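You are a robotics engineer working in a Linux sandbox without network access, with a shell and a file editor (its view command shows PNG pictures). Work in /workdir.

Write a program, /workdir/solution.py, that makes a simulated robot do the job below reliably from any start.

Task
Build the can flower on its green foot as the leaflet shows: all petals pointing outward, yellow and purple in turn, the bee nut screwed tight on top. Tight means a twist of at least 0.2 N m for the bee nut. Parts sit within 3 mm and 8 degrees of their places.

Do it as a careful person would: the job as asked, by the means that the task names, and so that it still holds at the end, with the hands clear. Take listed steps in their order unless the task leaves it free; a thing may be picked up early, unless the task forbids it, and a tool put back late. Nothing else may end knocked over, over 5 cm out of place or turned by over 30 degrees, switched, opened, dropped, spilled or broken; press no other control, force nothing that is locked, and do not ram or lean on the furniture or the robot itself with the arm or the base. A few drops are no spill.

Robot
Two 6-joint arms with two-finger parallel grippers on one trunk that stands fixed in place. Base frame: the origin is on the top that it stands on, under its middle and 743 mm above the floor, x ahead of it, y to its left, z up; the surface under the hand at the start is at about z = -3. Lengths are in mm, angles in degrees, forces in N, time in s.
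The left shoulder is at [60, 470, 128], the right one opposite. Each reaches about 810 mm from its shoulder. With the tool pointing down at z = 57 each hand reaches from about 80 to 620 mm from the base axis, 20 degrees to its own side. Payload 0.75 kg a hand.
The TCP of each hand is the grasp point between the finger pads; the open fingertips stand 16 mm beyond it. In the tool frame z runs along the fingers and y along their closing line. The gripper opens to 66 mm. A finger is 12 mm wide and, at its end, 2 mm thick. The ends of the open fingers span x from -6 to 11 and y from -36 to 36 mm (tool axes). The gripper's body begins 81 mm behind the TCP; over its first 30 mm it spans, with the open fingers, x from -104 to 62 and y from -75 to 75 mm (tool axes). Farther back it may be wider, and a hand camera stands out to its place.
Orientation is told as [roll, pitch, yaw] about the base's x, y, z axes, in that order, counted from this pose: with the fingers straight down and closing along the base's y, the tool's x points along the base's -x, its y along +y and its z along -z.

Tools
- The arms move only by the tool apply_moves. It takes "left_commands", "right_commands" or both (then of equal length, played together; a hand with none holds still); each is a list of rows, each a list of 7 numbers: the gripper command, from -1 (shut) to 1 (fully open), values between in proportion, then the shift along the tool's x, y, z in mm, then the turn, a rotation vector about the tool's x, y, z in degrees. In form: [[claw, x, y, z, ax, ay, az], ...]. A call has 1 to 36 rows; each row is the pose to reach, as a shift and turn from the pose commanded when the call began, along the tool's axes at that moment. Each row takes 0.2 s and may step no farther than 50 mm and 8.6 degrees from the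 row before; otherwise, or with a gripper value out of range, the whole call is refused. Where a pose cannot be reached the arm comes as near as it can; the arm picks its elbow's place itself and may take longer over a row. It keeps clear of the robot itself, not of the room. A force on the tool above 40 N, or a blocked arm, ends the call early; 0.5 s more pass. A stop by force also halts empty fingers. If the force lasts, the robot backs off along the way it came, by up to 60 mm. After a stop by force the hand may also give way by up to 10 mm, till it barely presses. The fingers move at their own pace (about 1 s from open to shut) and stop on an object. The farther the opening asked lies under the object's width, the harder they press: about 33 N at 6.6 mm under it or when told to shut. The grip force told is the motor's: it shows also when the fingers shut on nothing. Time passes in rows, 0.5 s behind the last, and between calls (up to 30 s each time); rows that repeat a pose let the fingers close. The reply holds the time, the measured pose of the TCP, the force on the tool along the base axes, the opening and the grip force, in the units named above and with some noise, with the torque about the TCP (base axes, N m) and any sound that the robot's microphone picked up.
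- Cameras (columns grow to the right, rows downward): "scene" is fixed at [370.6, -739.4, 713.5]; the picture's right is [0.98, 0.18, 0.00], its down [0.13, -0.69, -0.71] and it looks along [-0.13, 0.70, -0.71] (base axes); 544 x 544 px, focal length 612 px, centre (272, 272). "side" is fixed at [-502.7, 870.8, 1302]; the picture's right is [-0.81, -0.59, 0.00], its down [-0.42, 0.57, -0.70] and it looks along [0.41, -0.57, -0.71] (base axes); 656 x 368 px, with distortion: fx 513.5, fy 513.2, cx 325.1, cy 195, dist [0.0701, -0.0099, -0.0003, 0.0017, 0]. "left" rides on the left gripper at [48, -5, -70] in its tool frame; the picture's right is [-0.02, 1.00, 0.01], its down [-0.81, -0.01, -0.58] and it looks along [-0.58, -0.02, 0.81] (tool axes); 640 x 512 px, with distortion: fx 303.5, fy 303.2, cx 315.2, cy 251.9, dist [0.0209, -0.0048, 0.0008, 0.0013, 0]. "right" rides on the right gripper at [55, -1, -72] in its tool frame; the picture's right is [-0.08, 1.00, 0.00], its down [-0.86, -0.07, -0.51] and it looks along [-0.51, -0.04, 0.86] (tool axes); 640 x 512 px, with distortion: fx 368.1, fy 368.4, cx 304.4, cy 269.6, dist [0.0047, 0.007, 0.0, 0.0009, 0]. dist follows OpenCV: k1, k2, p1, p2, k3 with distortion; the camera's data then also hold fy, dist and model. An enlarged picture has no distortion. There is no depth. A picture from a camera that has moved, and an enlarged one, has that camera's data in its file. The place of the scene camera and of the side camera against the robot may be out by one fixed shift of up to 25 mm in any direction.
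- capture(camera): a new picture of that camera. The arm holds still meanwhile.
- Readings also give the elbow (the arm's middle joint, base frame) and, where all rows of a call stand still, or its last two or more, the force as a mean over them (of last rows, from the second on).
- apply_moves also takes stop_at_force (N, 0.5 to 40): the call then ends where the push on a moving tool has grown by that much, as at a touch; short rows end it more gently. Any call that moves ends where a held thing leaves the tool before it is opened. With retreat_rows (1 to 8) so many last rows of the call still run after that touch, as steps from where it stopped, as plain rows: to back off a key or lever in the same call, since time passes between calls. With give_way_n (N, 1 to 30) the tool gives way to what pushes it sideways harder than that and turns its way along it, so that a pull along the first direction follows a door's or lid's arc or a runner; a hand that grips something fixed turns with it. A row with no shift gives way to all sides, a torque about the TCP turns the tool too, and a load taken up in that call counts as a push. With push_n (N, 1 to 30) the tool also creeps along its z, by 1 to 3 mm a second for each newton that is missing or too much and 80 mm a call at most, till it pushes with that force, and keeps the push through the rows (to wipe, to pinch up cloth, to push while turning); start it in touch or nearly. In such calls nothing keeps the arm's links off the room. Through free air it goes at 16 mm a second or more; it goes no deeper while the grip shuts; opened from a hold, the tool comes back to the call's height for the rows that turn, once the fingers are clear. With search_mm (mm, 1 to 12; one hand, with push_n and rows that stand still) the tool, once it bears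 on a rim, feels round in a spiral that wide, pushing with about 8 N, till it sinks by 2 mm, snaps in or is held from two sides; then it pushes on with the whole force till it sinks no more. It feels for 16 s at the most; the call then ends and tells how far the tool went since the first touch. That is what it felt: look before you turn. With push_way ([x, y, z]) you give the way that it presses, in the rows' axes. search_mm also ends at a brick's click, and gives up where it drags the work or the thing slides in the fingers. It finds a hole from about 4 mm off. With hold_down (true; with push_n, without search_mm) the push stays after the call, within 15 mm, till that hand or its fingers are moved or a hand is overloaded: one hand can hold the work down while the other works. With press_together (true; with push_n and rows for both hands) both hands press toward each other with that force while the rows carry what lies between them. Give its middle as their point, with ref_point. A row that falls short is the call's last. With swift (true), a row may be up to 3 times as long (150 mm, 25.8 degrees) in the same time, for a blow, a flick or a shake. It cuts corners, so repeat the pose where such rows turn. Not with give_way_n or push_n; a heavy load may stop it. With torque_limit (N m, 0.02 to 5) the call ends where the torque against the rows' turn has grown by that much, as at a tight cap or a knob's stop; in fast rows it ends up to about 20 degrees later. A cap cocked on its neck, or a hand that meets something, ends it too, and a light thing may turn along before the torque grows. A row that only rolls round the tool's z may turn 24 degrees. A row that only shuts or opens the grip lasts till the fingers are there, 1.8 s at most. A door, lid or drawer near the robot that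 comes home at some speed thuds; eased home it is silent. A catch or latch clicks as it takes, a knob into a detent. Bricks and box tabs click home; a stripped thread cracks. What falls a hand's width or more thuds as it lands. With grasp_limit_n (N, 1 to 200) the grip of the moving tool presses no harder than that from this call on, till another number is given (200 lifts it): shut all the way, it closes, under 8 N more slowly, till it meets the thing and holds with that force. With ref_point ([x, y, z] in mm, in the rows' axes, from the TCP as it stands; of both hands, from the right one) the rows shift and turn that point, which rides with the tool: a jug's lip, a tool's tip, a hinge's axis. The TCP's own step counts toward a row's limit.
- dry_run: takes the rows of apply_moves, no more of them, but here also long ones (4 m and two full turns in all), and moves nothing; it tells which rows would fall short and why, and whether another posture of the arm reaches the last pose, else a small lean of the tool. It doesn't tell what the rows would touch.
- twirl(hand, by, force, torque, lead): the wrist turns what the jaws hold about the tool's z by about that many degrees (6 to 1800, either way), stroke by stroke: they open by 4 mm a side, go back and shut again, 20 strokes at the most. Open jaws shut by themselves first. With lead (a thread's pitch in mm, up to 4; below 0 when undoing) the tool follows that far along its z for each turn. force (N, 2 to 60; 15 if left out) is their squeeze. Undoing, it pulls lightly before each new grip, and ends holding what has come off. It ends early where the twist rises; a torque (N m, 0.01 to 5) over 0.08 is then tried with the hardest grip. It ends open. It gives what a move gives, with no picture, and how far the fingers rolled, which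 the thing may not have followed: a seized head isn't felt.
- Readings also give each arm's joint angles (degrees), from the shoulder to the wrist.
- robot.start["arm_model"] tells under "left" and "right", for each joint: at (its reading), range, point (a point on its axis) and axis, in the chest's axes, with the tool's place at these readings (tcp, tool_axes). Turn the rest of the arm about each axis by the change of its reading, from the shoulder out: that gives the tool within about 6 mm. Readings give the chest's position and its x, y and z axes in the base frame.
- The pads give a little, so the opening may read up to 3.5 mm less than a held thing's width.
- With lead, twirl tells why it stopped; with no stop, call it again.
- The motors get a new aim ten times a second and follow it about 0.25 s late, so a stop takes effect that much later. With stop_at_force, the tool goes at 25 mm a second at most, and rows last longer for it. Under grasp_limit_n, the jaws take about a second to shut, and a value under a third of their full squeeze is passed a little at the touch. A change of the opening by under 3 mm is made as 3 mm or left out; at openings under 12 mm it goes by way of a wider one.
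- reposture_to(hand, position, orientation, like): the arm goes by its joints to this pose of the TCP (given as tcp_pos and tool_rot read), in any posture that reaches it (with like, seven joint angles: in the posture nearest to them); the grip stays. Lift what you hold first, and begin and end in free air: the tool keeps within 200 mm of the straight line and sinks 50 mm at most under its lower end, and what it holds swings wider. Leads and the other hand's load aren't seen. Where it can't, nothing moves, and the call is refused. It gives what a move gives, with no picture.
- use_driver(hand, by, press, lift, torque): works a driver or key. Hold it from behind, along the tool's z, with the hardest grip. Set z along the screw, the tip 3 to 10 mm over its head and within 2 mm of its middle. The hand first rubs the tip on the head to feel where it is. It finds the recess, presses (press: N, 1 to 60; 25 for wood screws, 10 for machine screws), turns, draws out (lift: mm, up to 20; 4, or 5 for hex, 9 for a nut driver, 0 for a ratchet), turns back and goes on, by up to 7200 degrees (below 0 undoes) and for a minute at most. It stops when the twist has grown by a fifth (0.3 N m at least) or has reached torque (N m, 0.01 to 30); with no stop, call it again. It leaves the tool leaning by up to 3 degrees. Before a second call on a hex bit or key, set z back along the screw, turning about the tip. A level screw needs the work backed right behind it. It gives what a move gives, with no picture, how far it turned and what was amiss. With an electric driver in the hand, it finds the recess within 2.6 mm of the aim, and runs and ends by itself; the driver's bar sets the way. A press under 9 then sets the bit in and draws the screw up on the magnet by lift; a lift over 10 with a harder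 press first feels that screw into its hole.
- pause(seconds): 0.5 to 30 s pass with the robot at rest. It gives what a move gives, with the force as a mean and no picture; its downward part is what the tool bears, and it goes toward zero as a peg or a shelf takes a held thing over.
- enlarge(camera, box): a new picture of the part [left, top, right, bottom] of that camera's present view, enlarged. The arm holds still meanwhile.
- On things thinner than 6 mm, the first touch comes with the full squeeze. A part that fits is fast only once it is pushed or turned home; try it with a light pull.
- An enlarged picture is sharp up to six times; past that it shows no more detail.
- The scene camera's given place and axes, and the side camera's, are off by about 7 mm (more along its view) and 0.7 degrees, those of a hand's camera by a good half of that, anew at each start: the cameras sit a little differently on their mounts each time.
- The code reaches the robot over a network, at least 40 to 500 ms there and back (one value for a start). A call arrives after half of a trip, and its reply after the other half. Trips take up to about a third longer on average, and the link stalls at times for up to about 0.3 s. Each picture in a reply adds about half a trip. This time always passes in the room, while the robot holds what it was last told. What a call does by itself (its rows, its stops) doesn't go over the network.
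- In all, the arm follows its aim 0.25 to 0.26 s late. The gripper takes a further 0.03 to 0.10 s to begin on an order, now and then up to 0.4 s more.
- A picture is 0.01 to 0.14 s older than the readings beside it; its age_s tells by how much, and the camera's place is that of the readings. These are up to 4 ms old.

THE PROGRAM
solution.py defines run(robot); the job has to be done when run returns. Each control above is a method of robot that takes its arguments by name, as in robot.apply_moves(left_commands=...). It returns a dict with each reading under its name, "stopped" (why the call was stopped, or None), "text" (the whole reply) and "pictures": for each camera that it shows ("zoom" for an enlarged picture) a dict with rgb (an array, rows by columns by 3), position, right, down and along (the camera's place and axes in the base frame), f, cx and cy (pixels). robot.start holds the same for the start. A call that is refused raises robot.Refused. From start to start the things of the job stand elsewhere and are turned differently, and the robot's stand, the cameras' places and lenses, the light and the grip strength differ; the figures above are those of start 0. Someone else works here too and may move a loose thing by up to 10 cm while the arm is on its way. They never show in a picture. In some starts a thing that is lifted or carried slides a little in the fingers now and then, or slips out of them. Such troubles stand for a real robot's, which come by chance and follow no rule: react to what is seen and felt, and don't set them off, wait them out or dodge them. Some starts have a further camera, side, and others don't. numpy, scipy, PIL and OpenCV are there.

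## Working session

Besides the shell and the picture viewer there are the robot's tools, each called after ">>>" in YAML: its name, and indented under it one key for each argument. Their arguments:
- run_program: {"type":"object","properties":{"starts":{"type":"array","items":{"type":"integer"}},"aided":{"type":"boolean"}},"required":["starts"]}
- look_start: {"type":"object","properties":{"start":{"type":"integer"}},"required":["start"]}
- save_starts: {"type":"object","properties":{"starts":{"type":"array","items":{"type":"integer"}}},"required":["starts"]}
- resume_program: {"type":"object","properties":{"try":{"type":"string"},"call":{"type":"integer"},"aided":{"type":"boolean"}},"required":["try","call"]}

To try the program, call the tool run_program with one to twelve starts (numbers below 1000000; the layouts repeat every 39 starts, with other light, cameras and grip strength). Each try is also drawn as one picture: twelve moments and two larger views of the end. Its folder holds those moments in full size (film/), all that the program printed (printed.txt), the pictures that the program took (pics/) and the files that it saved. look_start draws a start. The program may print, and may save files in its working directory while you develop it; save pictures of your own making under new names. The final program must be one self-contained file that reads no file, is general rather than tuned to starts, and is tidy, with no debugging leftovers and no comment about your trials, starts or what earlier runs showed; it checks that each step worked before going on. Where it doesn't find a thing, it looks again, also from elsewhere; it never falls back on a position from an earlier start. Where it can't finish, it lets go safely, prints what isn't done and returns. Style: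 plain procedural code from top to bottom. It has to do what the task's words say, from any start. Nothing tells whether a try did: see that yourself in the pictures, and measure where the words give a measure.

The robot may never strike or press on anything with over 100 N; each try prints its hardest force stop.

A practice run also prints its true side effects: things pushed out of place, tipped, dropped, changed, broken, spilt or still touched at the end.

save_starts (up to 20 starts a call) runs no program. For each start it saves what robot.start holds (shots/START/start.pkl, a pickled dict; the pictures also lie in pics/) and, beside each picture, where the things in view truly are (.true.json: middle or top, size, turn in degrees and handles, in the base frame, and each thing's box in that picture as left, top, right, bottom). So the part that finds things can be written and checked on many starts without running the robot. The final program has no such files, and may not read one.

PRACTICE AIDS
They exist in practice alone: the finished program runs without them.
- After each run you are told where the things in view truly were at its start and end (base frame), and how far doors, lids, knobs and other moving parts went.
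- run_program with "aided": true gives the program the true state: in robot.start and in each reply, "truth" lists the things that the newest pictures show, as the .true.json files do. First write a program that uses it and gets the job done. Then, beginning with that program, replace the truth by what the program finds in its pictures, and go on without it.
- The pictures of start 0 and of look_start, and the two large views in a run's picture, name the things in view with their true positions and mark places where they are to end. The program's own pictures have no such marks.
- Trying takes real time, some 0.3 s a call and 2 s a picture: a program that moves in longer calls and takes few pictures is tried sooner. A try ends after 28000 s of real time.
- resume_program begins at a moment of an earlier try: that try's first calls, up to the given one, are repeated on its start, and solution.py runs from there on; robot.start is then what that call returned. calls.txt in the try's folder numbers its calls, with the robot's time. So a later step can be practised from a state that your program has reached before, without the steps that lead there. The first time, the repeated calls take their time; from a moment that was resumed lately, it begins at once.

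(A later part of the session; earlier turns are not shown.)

View /workdir/runs/054_start1003/film.png

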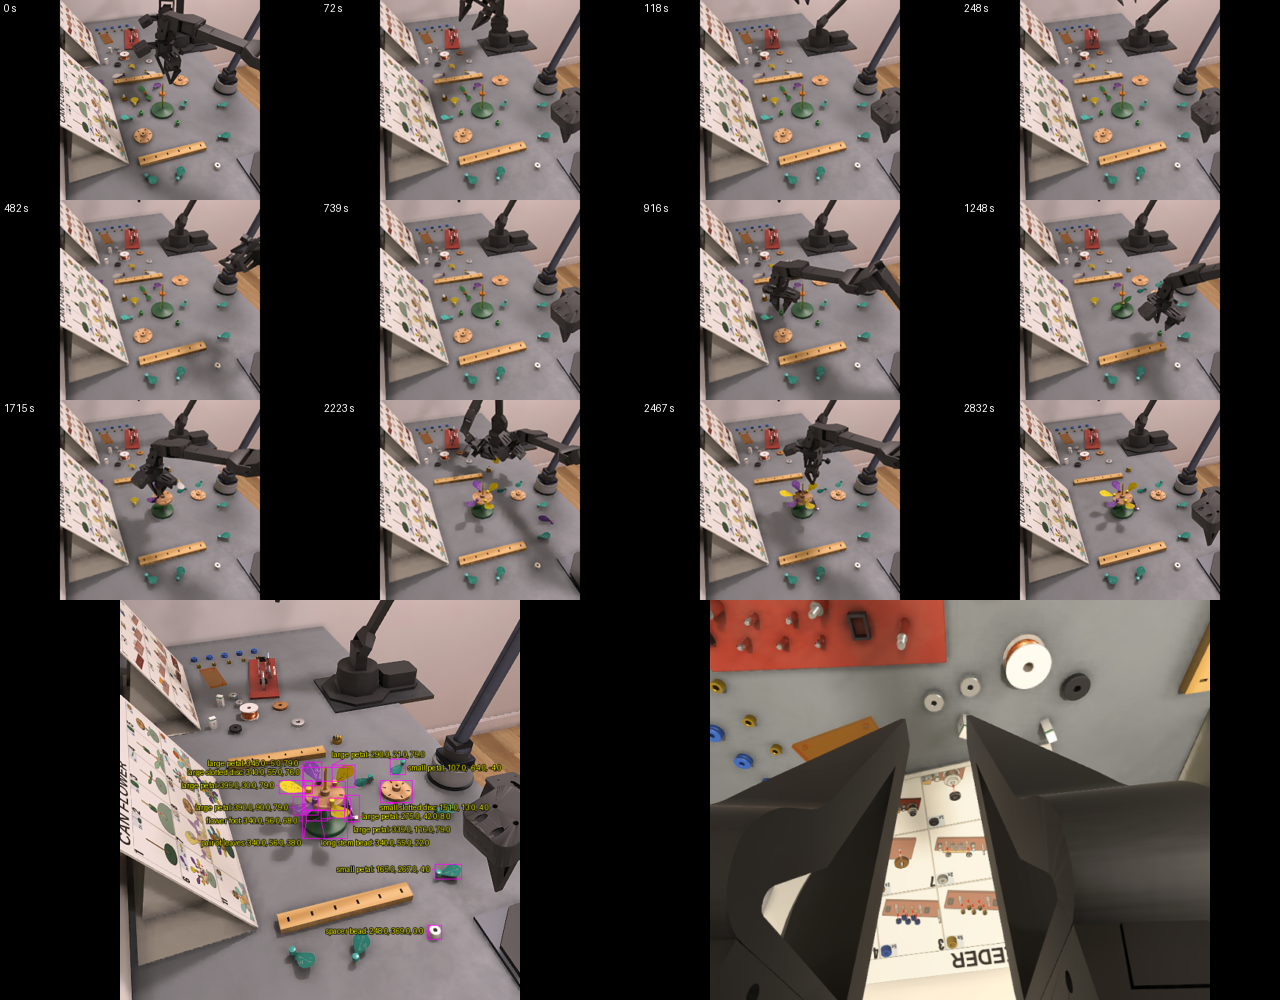

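View /workdir/runs/054_start1006/film.png

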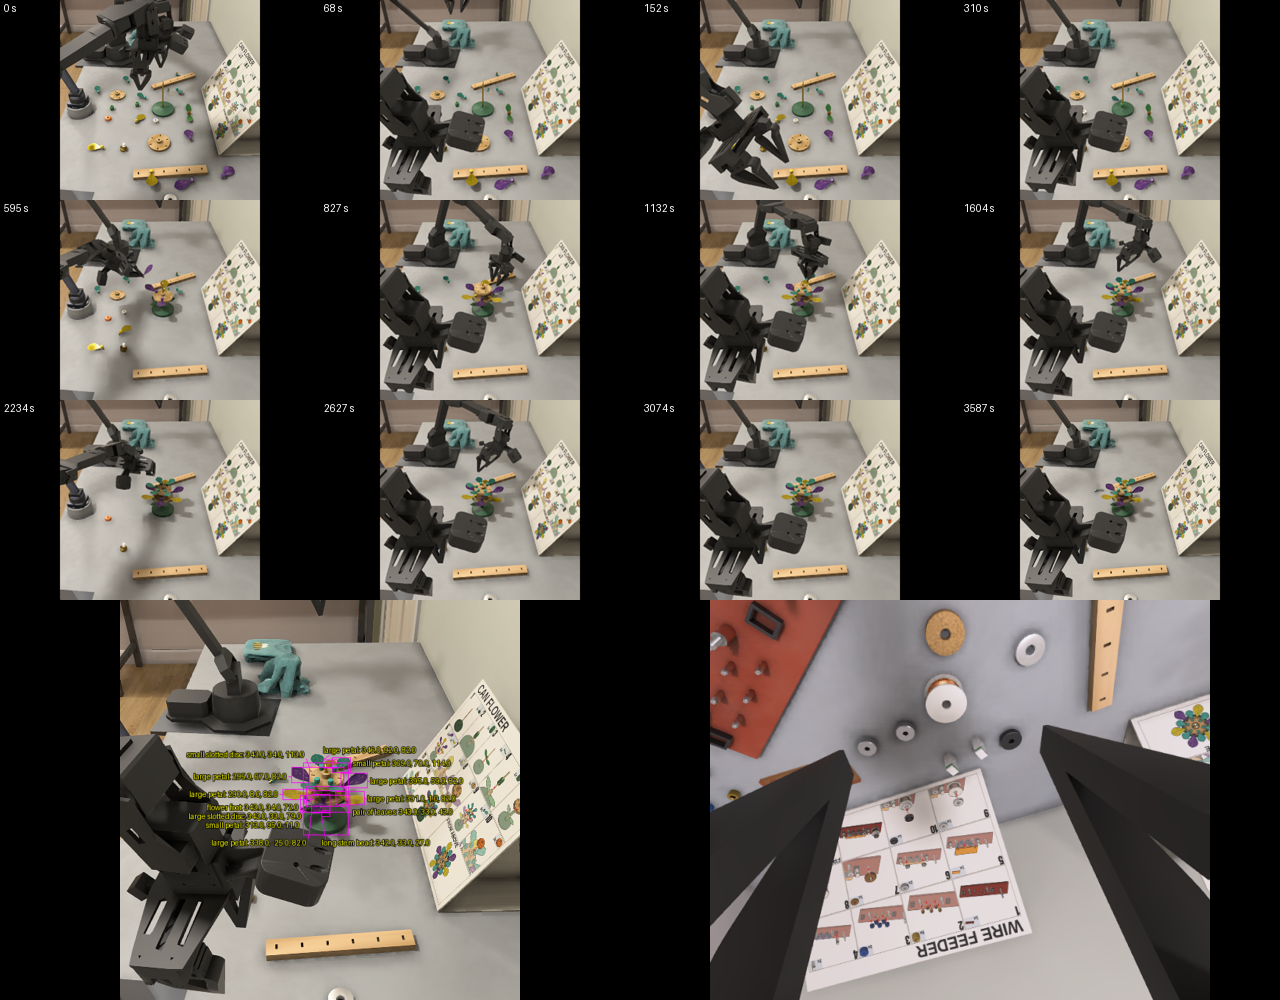

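```bash
cd /workdir; ls runs/054_start1003 runs/054_start1003/film; head -20 runs/054_start1003/printed.txt
```

```text
runs/054_start1003:
calls.txt
film
film.png
pics
printed.txt
solution.py

runs/054_start1003/film:
00_0s.png
01_72s.png
02_118s.png
03_248s.png
04_482s.png
05_739s.png
06_916s.png
07_1248s.png
08_1715s.png
09_2223s.png
10_2467s.png
11_2832s.png
solution.py:836: RuntimeWarning: invalid value encountered in scalar divide
  bare = max(table[(away > 4) & (away < reach)].sum() / (away < reach)[away > 4].sum() for reach in (10, 28))
Setback: the bead is not where it was.
Setback: the bead did not go in.
Setback: the bead did not go in.
Setback: the large petal cannot be handed over there.
Setback: the large petal cannot be handed over there.
Setback: the large petal cannot be handed over there.
Setback: the large petal cannot be handed over there.
Setback: the large petal cannot be handed over there.
Setback: the large petal did not go in.
Setback: the large petal did not go in.
Setback: the large petal did not go in.
Setback: the large petal has slid in the fingers.
Setback: the large petal has slid in the fingers.
Setback: the large petal cannot be handed over there.
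Setback: the large petal cannot be handed over there.
Setback: the large petal cannot be handed over there.
Setback: stopped in row 27 (right hand): the held thing left the tool; the commanded pose is now the measured one.
Setback: the large petal has slipped out of the fingers.
```

```bash
cd /workdir && wc -l src/*.py && cat src/70_planning.py
```

```text
   111 src/00_head.py
   271 src/10_arm.py
   152 src/20_shapes.py
   158 src/30_space.py
   155 src/40_pictures.py
   256 src/50_fitting.py
    65 src/55_map.py
   287 src/60_survey.py
   285 src/65_looking.py
   341 src/70_planning.py
   307 src/80_handling.py
   176 src/85_nut.py
   179 src/90_job.py
  2743 total
# ---------------------------------------------------------------- choosing grasps, and places to take a new grasp

# For each kind: the width at which it is gripped, and the height of the fingertips on it.
GRIPS = {"bead": (18, 14), "leaves": (15.9, 4.5), "large disc": (20, 14.5), "spacer": (20, 5.5), "dome": (28, 3.6),
         "small disc": (20, 14.5), "bee": (26, 4.5), "large petal": (11.8, 3.5), "small petal": (11.8, 3.5),
         "foot": (5.8, 62)}
# Leans of the tool from a part's axis, each with how far the fingertips' lower corner stays short of that axis.
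LEANS = ((0, 5.1), (8, 4.6), (16, 3.8), (25, 3.0), (35, 2.2), (45, 1.5), (42, 3.3), (54, 1.9), (65, 0.4), (78, -1.7))
PLAY = 8.0
REGRASP_COST = 7.0


def grip_width(kind):
    return GRIPS[kind][0] * WORLD["scale"]


def grasp_of(azimuth, lean, short):
    """The tool's pose in a part's frame, with the fingertips' lower corners beside its origin."""
    side = -1 if lean < 0 else 1
    corner = FINGERTIP - [side * finger_section(0)[0], 0, 0]
    return turn("z", azimuth) @ shift(side * short) @ turn("y", 180 + lean) @ shift(*-corner)


def knob_height(kind, grasp):
    """How low the fingertips can take a petal's knob and still be clear of its blade and of the disc."""
    rim = [[x * half, side * (gap / 2 + setback), -back] for back in (0, 3, 7, 12, 20) for side in (-1, 1)
           for half, setback, thickness in [finger_section(back)] for x in np.linspace(-1, 1, 7)
           for gap in (grip_width(kind), grip_width(kind) + PLAY + 2 * thickness)]
    x, y, z = moved(grasp, FINGERTIP + rim).T
    return max(3.3, (1.8 + 0.25 * x - z)[(x > 0) & (np.abs(y) < 2.5 + 0.5 * x)].max(initial=0))


def petal_grasps(kind, azimuth, lean, short):
    """Grasps of a petal, with their costs: by its knob, by its tab, and by the faces of its blade."""
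    grasp, grasps = grasp_of(azimuth, lean, short), []
    height = knob_height(kind, grasp)
    contact = height + max(short, 0) * np.tan(np.radians(abs(lean)))
    if contact < 8.2 * WORLD["scale"]:
        over_blade = min(24 * np.sin(np.radians(azimuth)) ** 4, 3)
        cost = (lean / 32) ** 2 + 0.35 * (contact - 3.3) ** 2 + over_blade + 4 * (abs(lean) > 40)
        grasps.append((shift(z=height + np.clip((7 - contact) / 2.5, 0, 1.2)) @ grasp, cost))
    if azimuth % 180 == 90 and abs(lean) < 60:
        by_tab = grasp_of(azimuth, lean, min(short, 90 / max(abs(lean), 1) - 1))
        grasps.append((turn("x", 180) @ shift(z=1.6) @ by_tab, 2.0))
    if azimuth % 180 == 0 and abs(lean) < 40:
        widest = BLADE_ROOT @ shift(0.6 * BLADE_LENGTH[kind])
        grasps += [(widest @ turn("x", edge) @ grasp, 2.5 + (lean / 32) ** 2) for edge in (-90, 90)]
    return grasps


def by_blade(grasp):
    return norm(moved(grasp, FINGERTIP)[:2]) > 20


def grasps_for(kind):
    """The grasps of a kind of part, and how awkward each is."""
    grasps, scale = [], WORLD["scale"]
    for azimuth, (lean, short) in itertools.product(range(0, 360, 15), [*LEANS, *np.multiply(LEANS[1:], [-1, 1])]):
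        grasp, cost = grasp_of(azimuth, lean, short), (lean / 32) ** 2
        if "petal" in kind:
            grasps += petal_grasps(kind, azimuth, lean, short)
        elif (40 if kind == "foot" else 0) <= abs(lean) < 60 and (kind != "leaves" or abs(wrap(azimuth, 180)) <= 30):
            grasps.append((shift(z=GRIPS[kind][1] * scale) @ grasp, cost))
            if kind in ("dome", "leaves") and abs(lean) > 30:
                grasps.append((shift(z=7) @ turn("x", 180) @ grasp, 2.0))
    if "side" in SHAPES[kind]["rests"]:
        waist = shift(z=SHAPES[kind]["waist"])
        grasps += [(waist @ turn("z", azimuth) @ turn("y", angle) @ shift(*3 * UP - FINGERTIP), 2.0)
                   for azimuth, angle in itertools.product(range(0, 360, 15), (-90, -72, -54, 54, 72, 90))]
    return np.array([grasp for grasp, _ in grasps]), np.array([cost for _, cost in grasps])


def tool_ways(place, grasps):
    """The tool poses that are passed on the way to and from a place, for each grasp."""
    tools = place["pose"] @ grasps
    ways = [shift(z=rise) @ tools for rise in place["rises"]]
    return ways + [ways[0] @ shift(z=-25)]


def reach_costs(place, grasps):
    """For each hand and grasp, how hard it is to reach a place; endless where it cannot be done."""
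    costs = np.full((len(HANDS), len(grasps)), np.inf)
    fitting = (place["pose"] @ grasps)[:, 2, 2] < (-0.995 if place.get("upright") else -0.15)
    if "taker" in place:
        tips = grasps[:, :3, :3] @ FINGERTIP + grasps[:, :3, 3]
        fitting &= (tips[:, 0] > 20) & (grasps[:, 0, 2] < 0.2) | (tips[:, 2] < 0)
    for hand in place.get("hands", HANDS) if fitting.any() else ():
        joints = np.array([joints_for(hand, tools) for tools in tool_ways(place, grasps[fitting])])
        room = np.where(np.ptp(joints, axis=0).max(1) < 70, joint_room(joints).min(0), 0)
        costs[HANDS.index(hand), fitting] = np.where(room > 3, place["cost"] + np.maximum(16 - room, 0) / 8, np.inf)
        if "slot" in place:
            costs[HANDS.index(hand)] += 3 * behind_rod(hand, shift(z=26) @ place["pose"], grasps)
    return costs


def behind_rod(hand, pose, grasps):
    """With which grasps the rod stands between the hand's camera and a part in this pose."""
    local = inv(foot()["pose"]) @ pose
    return behind((local @ grasps @ ARMS[hand]["mount"])[:, :3, 3], local[:3, 3], SHAPES["foot"]["planes"][1], 4.0)


def with_crowding(costs, place, grasps, gap, tree, least=0.6):
    """The costs of the grasps at a place, raised by how close to things they bring the arm."""
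    rooms = np.where(np.isfinite(costs), 2.0, 0.0)
    for room, hand in zip(rooms, HANDS):
        for tools in tool_ways(place, grasps):
            if (room > least).any():
                room[room > least] = np.minimum(room[room > least], ease(hand, tools[room > least], gap, tree))
    return costs + np.where(rooms > least, 4 * np.maximum(1.6 - rooms, 0) ** 2, np.inf)


def free_spots(part, tree):
    """Some roomy spots on the table, apart from each other: near the part and the foot, and between the arms."""
    cells = GRID[::4, ::4].reshape(-1, 2)
    cells = cells[(cells[:, 0] > 90) & (cells[:, 0] < 480) & (np.abs(cells[:, 1]) < 600)]
    room = cKDTree(tree.data[:, :2], balanced_tree=False).query(cells)[0] - SHAPES[part["kind"]]["radius"]
    detour = norm(cells - part["pose"][:2, 3], axis=1) + norm(cells - foot()["pose"][:2, 3], axis=1)
    stretch = np.max([norm(cells - ARMS[hand]["shoulder"][:2], axis=1) for hand in HANDS], axis=0)
    spots = []
    for drawback, count, apart in ((detour / 25, 7, 100), (stretch / 2, 9, 35)):
        for i in np.argsort(drawback - np.minimum(room, 35)):
            if room[i] > 8 and len(spots) < count and all(norm(cells[i] - spot) > apart for spot in spots):
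                spots.append(cells[i])
    return spots


def table_places(part, tree):
    """The poses in which a part may be put down for a new grasp. An upright small petal easily falls over."""
    shape = SHAPES[part["kind"]]
    rests = [rest for name, rest in shape["rests"].items()
             if name != "on its tab" and rest[2, 2] > part["pose"][2, 2] - 0.6]
    places = []
    for spot, rest, yaw in itertools.product(free_spots(part, tree), rests, range(0, 360, 30)):
        pose = turn("z", yaw) @ rest
        pose = shift(*spot - moved(pose, shape["middle"])[:2], WORLD["table"]) @ pose
        shaky = part["kind"] == "small petal" and rest[2, 2] > 0.5
        places.append(dict(pose=pose, rises=(0.0, 20.0), cost=4.0 * shaky))
        if part["pose"][2, 2] < -0.5 and abs(rest[2, 2]) < 0.5:
            places.append(dict(pose=pose, rises=(6.5, 20.0), cost=1.0))
    return places


def cheapest_chain(start, goals, stops, own):
    """The cheapest way from the start to a goal, by way of three stops at most.

    Gives its cost, the first grasp, and the places after the start, the goals being numbered before the stops.
    """
    values, choices = [goals.min(0)], [goals.argmin(0)]
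    onward = []
    for _ in range(3 if len(stops) else 0):
        leaving = stops + own + values[-1]
        arriving = stops + leaving.min(1, keepdims=True) + REGRASP_COST
        onward.append(leaving.argmin(1))
        values.append(arriving.min(0))
        choices.append(arriving.argmin(0))
    totals = start + np.array(values)
    level, first = np.unravel_index(totals.argmin(), totals.shape)
    chain, grasp = [], first
    for step in range(level, 0, -1):
        chain.append(len(goals) + choices[step][grasp])
        grasp = onward[step - 1][choices[step][grasp]]
    return totals.min(), first, chain + [choices[0][grasp]]


def start_costs(part, grasps, own, added=()):
    """For each hand and grasp, how hard it is to have the part so now. The last grasp is the present one."""
    if part["state"] == "held":
        costs = np.full((len(HANDS), len(grasps)), np.inf)
        costs[[ARMS[hand]["load"] is part for hand in HANDS], -1] = 0
        return costs
    place = dict(pose=part["pose"], rises=(max(0.3 - lowest_point(part), 0), 16.0), cost=0.0)
    costs = reach_costs(place, grasps) + own + failure_costs(part, place, grasps)
    least = max(0.6 - 0.04 * part["setbacks"], 0.1)
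    return with_crowding(costs, place, grasps, grip_width(part["kind"]) + PLAY, obstacles(part, added), least)


def failure_costs(part, place, grasps):
    """Makes tool poses dearer that are like those with which something went wrong."""
    costs, tools = np.zeros((len(HANDS), len(grasps))), place["pose"] @ grasps
    for hand, failed in part["failed"]:
        alike = np.einsum("kij,ij->k", tools[:, :3, :3], failed[:3, :3]) > 2.75
        costs[HANDS.index(hand)] += 2.5 * alike * (norm(tools[:, :3, 3] - failed[:3, 3], axis=1) < 16)
    return costs


def plan(part, goals, regrasp=True):
    """The next move toward one of the goals: its cost, hand, grasp and place; None if there is no way."""
    grasps, own = grasps_for(part["kind"])
    grasps, own = np.concatenate([grasps, [part.get("grasp", grasps[0])]]), np.r_[own, np.inf]
    tree, gap = obstacles(part), grip_width(part["kind"]) + PLAY
    start = start_costs(part, grasps, own).ravel()
    least = 0.1 if part["state"] == "held" else 0.6
    places, costs, checked, total = [], [], set(), np.inf
    for more in (lambda: goals, lambda: table_places(part, tree))[:1 + regrasp]:
        if total > start.min() + REGRASP_COST + 1 or not places:
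            places += more()
            costs += [reach_costs(place, grasps) + failure_costs(part, place, grasps) for place in places[len(costs):]]
        while goals:
            table = np.reshape(costs, (len(costs), -1))
            total, first, chain = cheapest_chain(start, table[:len(goals)], table[len(goals):], np.tile(own, 2))
            if total == np.inf or checked.issuperset(chain):
                break
            for i in set(chain) - checked:
                costs[i] = with_crowding(costs[i], places[i], grasps, gap, tree, least)
                checked.add(i)
    if total == np.inf:
        return None
    return dict(cost=total, hand=HANDS[first // len(grasps)], grasp=grasps[first % len(grasps)],
                place=places[chain[0]], steps=len(chain))


def rough_move(part):
    """A grasp from any side at which the open fingers pass a part, as a last resort to get it out of a corner."""
    kind, pose = part["kind"], part["pose"]
    point = moved(pose, UP * (SHAPES[kind]["waist"] if "side" in SHAPES[kind]["rests"] else GRIPS[kind][1] + 1.5))
    tools = np.array([shift(*point + UP * rise) @ turn("z", azimuth) @ turn("x", skew) @ grasp_of(0, way * lean, short)
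                      for rise, azimuth, skew, way, (lean, short)
                      in itertools.product((-2.5, 0.5), range(0, 360, 15), (0, -16, 16, -32, 32), (-1, 1), LEANS[::2])])
    tools = tools[ease(HANDS[0], tools, grip_width(kind) + PLAY, cKDTree(part_cloud(part))) > 0.8]
    costs = start_costs(part, inv(pose) @ tools, 6 * (tools[:, :3, 1] @ pose[:3, 2]) ** 2)
    if not np.isfinite(costs).any():
        return None
    hand, best = np.unravel_index(costs.argmin(), costs.shape)
    return dict(cost=costs.min(), hand=HANDS[hand], grasp=inv(pose) @ tools[best], place={}, steps=0)


# ---------------------------------------------------------------- the flower, as it stands and as it is to be

SEAT_HEIGHT, PLATE_HEIGHT = 18.4, 10.0
SLOT_RADIUS = {"large disc": 34.0, "small disc": 28.0}
LONGEST_SLIDE = 36.0


def foot():
    return parts_that_are("built", kind="foot")[0]


def disc_for(petal):
    return next(part for part in parts_that_are("built") if PETAL_OF.get(part["kind"]) == petal["kind"])


def stacked():
    """The parts on the rod, from the lowest up."""
    return sorted((part for part in parts_that_are("built") if part["kind"] in STACK), key=lambda part: part["level"])


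def anchor():
    """The part by which the flower is best located: its highest disc, or its foot."""
    return ([foot()] + [part for part in stacked() if part["kind"] in PETAL_OF])[-1]


def rod_top():
    return moved(foot()["pose"], UP * SHAPES["foot"]["height"])


def seat_height(level):
    return SEAT_HEIGHT * WORLD["scale"] + sum(SHAPES[kind]["height"] for kind in STACK[:level])


def disc_yaw(kind):
    """How a disc is to be turned: two large petals lie over the leaves, and the small petals between the large."""
    guide, offset = ("leaves", 0) if kind == "large disc" else ("large disc", 30)
    return bearing(parts_that_are("built", kind=guide)[0]["pose"][:3, 0]) + offset


def rod_goals(level):
    """The poses in which a part may sit on the rod."""
    kind, seat = STACK[level], foot()["pose"][:3, 3] + UP * seat_height(level)
    yaws = disc_yaw(kind) + np.arange(0, 360, 60) if kind in PETAL_OF else np.arange(0, 360, 15)
    top = rod_top()[2] - seat[2]
    rises = np.linspace(np.clip(top - 90, 0, LONGEST_SLIDE) + 10 * (kind == "leaves"), top + 8, 3)
    hands = turning_hands(rod_top(), 12) if kind == "bee" else HANDS
    return [dict(pose=shift(*seat) @ turn("z", yaw), rises=rises, cost=0.0,
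                 level=level, upright=kind == "bee", hands=hands)
            for yaw in yaws]


def slot_pose(disc, number):
    mouth = WORLD["scale"] * np.r_[SLOT_RADIUS[disc["kind"]], 0, PLATE_HEIGHT]
    return disc["pose"] @ turn("z", 60 * number) @ shift(*mouth)


def slot_goals(petal):
    """The empty slots that may take a petal, its own being the cheapest. The large petals' colours take turns."""
    planted = parts_that_are("built", kind=petal["kind"])
    numbers = set(range(6)) - {earlier["slot"] for earlier in planted}
    for earlier in planted if petal["kind"] == "large petal" else ():
        unlike = petal["colour"] != earlier["colour"]
        numbers = {number for number in numbers if (number - earlier["slot"]) % 2 == unlike}
    return [dict(pose=slot_pose(disc_for(petal), number), rises=(1.0, 18.0),
                 cost=2.5 * (number != petal["slot"]), slot=number)
            for number in sorted(numbers)]


def meeting_places(petal):
    """Poses in the air in which one hand may offer a petal, for the other to take it by its knob and plant it."""
    grasps, own = grasps_for(petal["kind"])
    grasps, tree, gap = grasps[own < 0.3], obstacles(petal), grip_width(petal["kind"]) + PLAY
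    planting = np.min([with_crowding(reach_costs(goal, grasps), goal, grasps, gap, tree)
                       for goal in slot_goals(petal)], 0)
    spots = [np.array([x, y, WORLD["table"] + 80]) for x in (150, 260, 370) for y in range(-220, 221, 110)]
    places, slants = [], ((40, 0), (68, -40), (68, 40))
    for spot, taker, (tilt, aside), spin in itertools.product(spots, HANDS, slants, range(0, 360, 30)):
        toward = bearing(ARMS[taker]["shoulder"] - spot)
        pose = shift(*spot) @ turn("z", toward + aside) @ turn("y", tilt) @ turn("z", spin)
        if norm((spot - rod_top())[:2]) > 150 and tree.query(part_cloud(dict(petal, pose=pose))[::20])[0].min() > 20:
            place = dict(pose=pose, rises=(0.0, 16.0), cost=2.0, hands=[taker])
            cost = np.sort(with_crowding(reach_costs(place, grasps) + planting, place, grasps, gap, tree, 1.5), None)[3]
            places += [dict(place, cost=cost, hands=[other(taker)], taker=taker)] if cost < np.inf else []
    return places


def share_out_slots(petals):
    """Gives each of these loose petals an empty slot, so that all are easy to plant, and notes how hard that is."""
    kind, tree, ends = petals[0]["kind"], obstacles(), {}
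    grasps, own = grasps_for(kind)
    table = np.full((len(petals), 6), 1000.0)
    for row, petal in zip(table, petals):
        start = np.minimum(start_costs(petal, grasps, own), 100)
        for goal in slot_goals(petal):
            if goal["slot"] not in ends:
                costs = reach_costs(dict(goal, cost=0.0), grasps)
                ends[goal["slot"]] = with_crowding(costs, goal, grasps, grip_width(kind) + PLAY, tree)
            row[goal["slot"]] = min((start + ends[goal["slot"]]).min() - start.min(), 2 * REGRASP_COST)
    for i, number in zip(*linear_sum_assignment(table)):
        petals[i].update(slot=number, effort=table[i, number])


def flower_to_come(level):
    """Points on all that may stand out from the rod once it is filled up to this level."""
    clouds = []
    for below, kind in enumerate(STACK[:level]):
        pose = shift(*foot()["pose"][:3, 3] + UP * seat_height(below))
        for yaw in range(0, 180, 20) if kind == "leaves" else [0]:
            clouds.append(part_cloud(dict(kind=kind, pose=pose @ turn("z", yaw))))
        if kind in PETAL_OF:
            clouds += [part_cloud(dict(kind=PETAL_OF[kind], pose=slot_pose(dict(kind=kind, pose=pose), number / 3)))
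                       for number in range(18)]
    return clouds
```

```bash
cd /workdir && cat src/90_job.py
```

```text
# ---------------------------------------------------------------- the job

# The leaflet's order.
ORDER = ["foot"] + STACK[:4] + 6 * ["large petal"] + STACK[4:6] + 6 * ["small petal"] + STACK[6:]
PATIENCE = 40  # steps in a row that bring the flower no further
VAIN_SEARCHES = 4


def kinds_due():
    """The kinds of the parts that the flower still lacks, in the leaflet's order."""
    due = list(ORDER)
    for part in parts_that_are("built"):
        if part["kind"] in due:
            due.remove(part["kind"])
    return due


def goals_for(part):
    return slot_goals(part) if "petal" in part["kind"] else rod_goals(len(stacked()))


def is_awkward(part):
    """Whether this is a petal that does not lie upright, or is not held by its knob."""
    if "petal" in part["kind"] and part["state"] == "held":
        return by_blade(part["grasp"]) or moved(part["grasp"], FINGERTIP)[2] < 0
    return "petal" in part["kind"] and part["pose"][2, 2] < 0.6


def in_the_way(part):
    """Whether the flower will spread over this part, or hem it in, before its turn comes."""
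    kind, pose = part["kind"], part["pose"]
    if kind == kinds_due()[0] or part["removals"] > 1 or norm((pose - foot()["pose"])[:2, 3]) > 220:
        return False
    level = max(level + ("petal" in kind) for level, ring in enumerate(STACK) if kind in (ring, PETAL_OF.get(ring)))
    flower = flower_to_come(level)
    if cKDTree(np.vstack(flower)[:, :2], balanced_tree=False).query(part_cloud(part)[::5, :2])[0].min() < 8:
        return True
    grasps, own = grasps_for(kind)
    return start_costs(part, grasps, own, flower).min() > start_costs(part, grasps, own).min() + 2.5


def free_of_flower(part):
    return obstacles(part, [circle(radius, 0, 90) + foot()["pose"][:3, 3] - 30 * UP for radius in (50, 80, 110)])


def urgency(part):
    """Of like parts, the awkward ones go first, while there is room; those that keep failing go last."""
    distance = norm((part["pose"] - foot()["pose"])[:2, 3])
    return len(part["failed"]) // 3, not is_awkward(part), distance / 200 - part["effort"]


def next_move():
    """The part to deal with now, and its next move. Parts in the way go first."""
    kind = kinds_due()[0]
    if not parts_that_are("held") and kind in ("leaves", "large disc"):
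        for part in filter(in_the_way, parts_that_are("loose")):
            move = plan(part, table_places(part, free_of_flower(part)), regrasp=False)
            if move:
                return part, move
    if not parts_that_are("held") and len(stacked()) < 3 and not nut_can_be_turned(rod_top()):
        move = foot_move()
        if move:
            return foot(), move
    if not parts_that_are("held") and "petal" in kind:
        share_out_slots(parts_that_are("loose", kind=kind))
    parts = parts_that_are("held") or sorted(parts_that_are("loose", kind=kind), key=urgency)
    for part in parts:
        move = plan(part, goals_for(part) + (meeting_places(part) if is_awkward(part) else []))
        if move:
            return part, move
        part["setbacks"] += 3
    for near in parts_that_are("loose") if not parts_that_are("held") else ():
        if near["kind"] != kind and near["removals"] < 2 and norm(middle_of(near) - middle_of(parts[0])) < 90:
            move = plan(near, table_places(near, free_of_flower(near)), regrasp=False)
            if move:
                return near, move
    if parts[0]["state"] == "loose" and parts[0]["setbacks"] > 8:
        move = rough_move(parts[0])
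        if move:
            return parts[0], move
        if parts[0]["setbacks"] > 14:
            lose(parts[0])
    raise Setback(f"there is no way to get a {kind} to its place")


def carry_out(part, move):
    """Makes one move with a part. If that fails, moves like it become dearer."""
    hand, place = move["hand"], move["place"]
    part["failed"].append((hand, (part if part["state"] == "loose" else place)["pose"] @ move["grasp"]))
    part["setbacks"] = part["setbacks"] + 1 if part["state"] == "held" else 0
    if part["state"] == "loose":
        pick(hand, part, move["grasp"])
    elif part["kind"] == "foot":
        slide_foot(hand, move["grasp"], place)
    elif "taker" in place:
        hand_over(hand, part, place)
    elif "slot" in place:
        plant(hand, part, place)
    elif "level" in place and part["kind"] == "bee":
        start_nut(hand, part)
    elif "level" in place:
        thread(hand, part, place)
    else:
        put_down(hand, part, place)
    part["failed"].pop()


def note_slip(hand):
    """Books that a part has left the fingers. Right over its place, it may have dropped into it."""
    part = ARMS[hand]["load"]
    tool, pose = let_go(hand, part, "lost"), part["pose"]
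    for place in goals_for(part) if part["kind"] == kinds_due()[0] else ():
        if norm((place["pose"] - pose)[:2, 3]) < 6 and angle_between(place["pose"][:3, 0], pose[:3, 0]) < 7.5:
            part.update(state="built", pose=place["pose"], slot=place.get("slot"), level=place.get("level"))
            return confirm(hand, part, tool)
    raise Setback(f"the {part['kind']} has slipped out of the fingers")


def unchecked_petals():
    """The petals of the highest disc that have not been seen in place since the last part was added."""
    count = len(parts_that_are("built"))
    kind = PETAL_OF.get(anchor()["kind"])
    return [part for part in parts_that_are("built") if part["kind"] == kind and part["checked"] < count]


def take_step():
    """Does the next thing that is to be done."""
    kind = (kinds_due() + [None])[0]
    for hand in HANDS:
        part = ARMS[hand]["load"]
        if part and has_slipped(hand):
            return note_slip(hand)
        if part and (part["kind"] != kind or part["setbacks"] > 3):
            part["removals"] += 1
            return set_aside(hand, free_of_flower(part))
    if not kind and stacked()[-1]["twist"] < TIGHT:
        return screw_nut(stacked()[-1])
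    if kind in ("spacer", "small disc", "dome", None) and unchecked_petals():
        return inspect(unchecked_petals())
    for part in parts_that_are("loose", kind="foot"):
        return part.update(state="built", pose=levelled("foot", part["pose"]))
    for sort in wanted() if not parts_that_are("held") else ():
        if sort not in WORLD["sought"] or sort[0] == kind and not parts_that_are("loose", kind=kind):
            return search(sort)
    return carry_out(*next_move())


def work_left():
    """What is still to be done, in words."""
    if kinds_due():
        return kinds_due() + ["tightening the nut"]
    return ["tightening the nut"] * (stacked()[-1]["twist"] < TIGHT) or ["the last check"] * bool(unchecked_petals())


def build_flower():
    least, idle = len(work_left()), 0
    while work_left() and idle < PATIENCE and len(WORLD["sought"]) < VAIN_SEARCHES:
        attempt(take_step)
        least, idle = min(least, len(work_left())), idle + 1 if len(work_left()) >= least else 0


def clear_hands():
    """Lays down what is still held, and parks the hands."""
    for hand in 3 * HANDS:
        if ARMS[hand]["load"]:
            attempt(set_aside, hand, free_of_flower(ARMS[hand]["load"]))
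    for hand in HANDS:
        attempt(travel, hand, PARKED)


def run(robot):
    begin(robot)
    survey()
    build_flower()
    clear_hands()
    if work_left():
        print(f"Not done: {', '.join(work_left())}.")
    else:
        print(f"The flower is built; the wrist read {stacked()[-1]['twist']} N m at the nut.")
```

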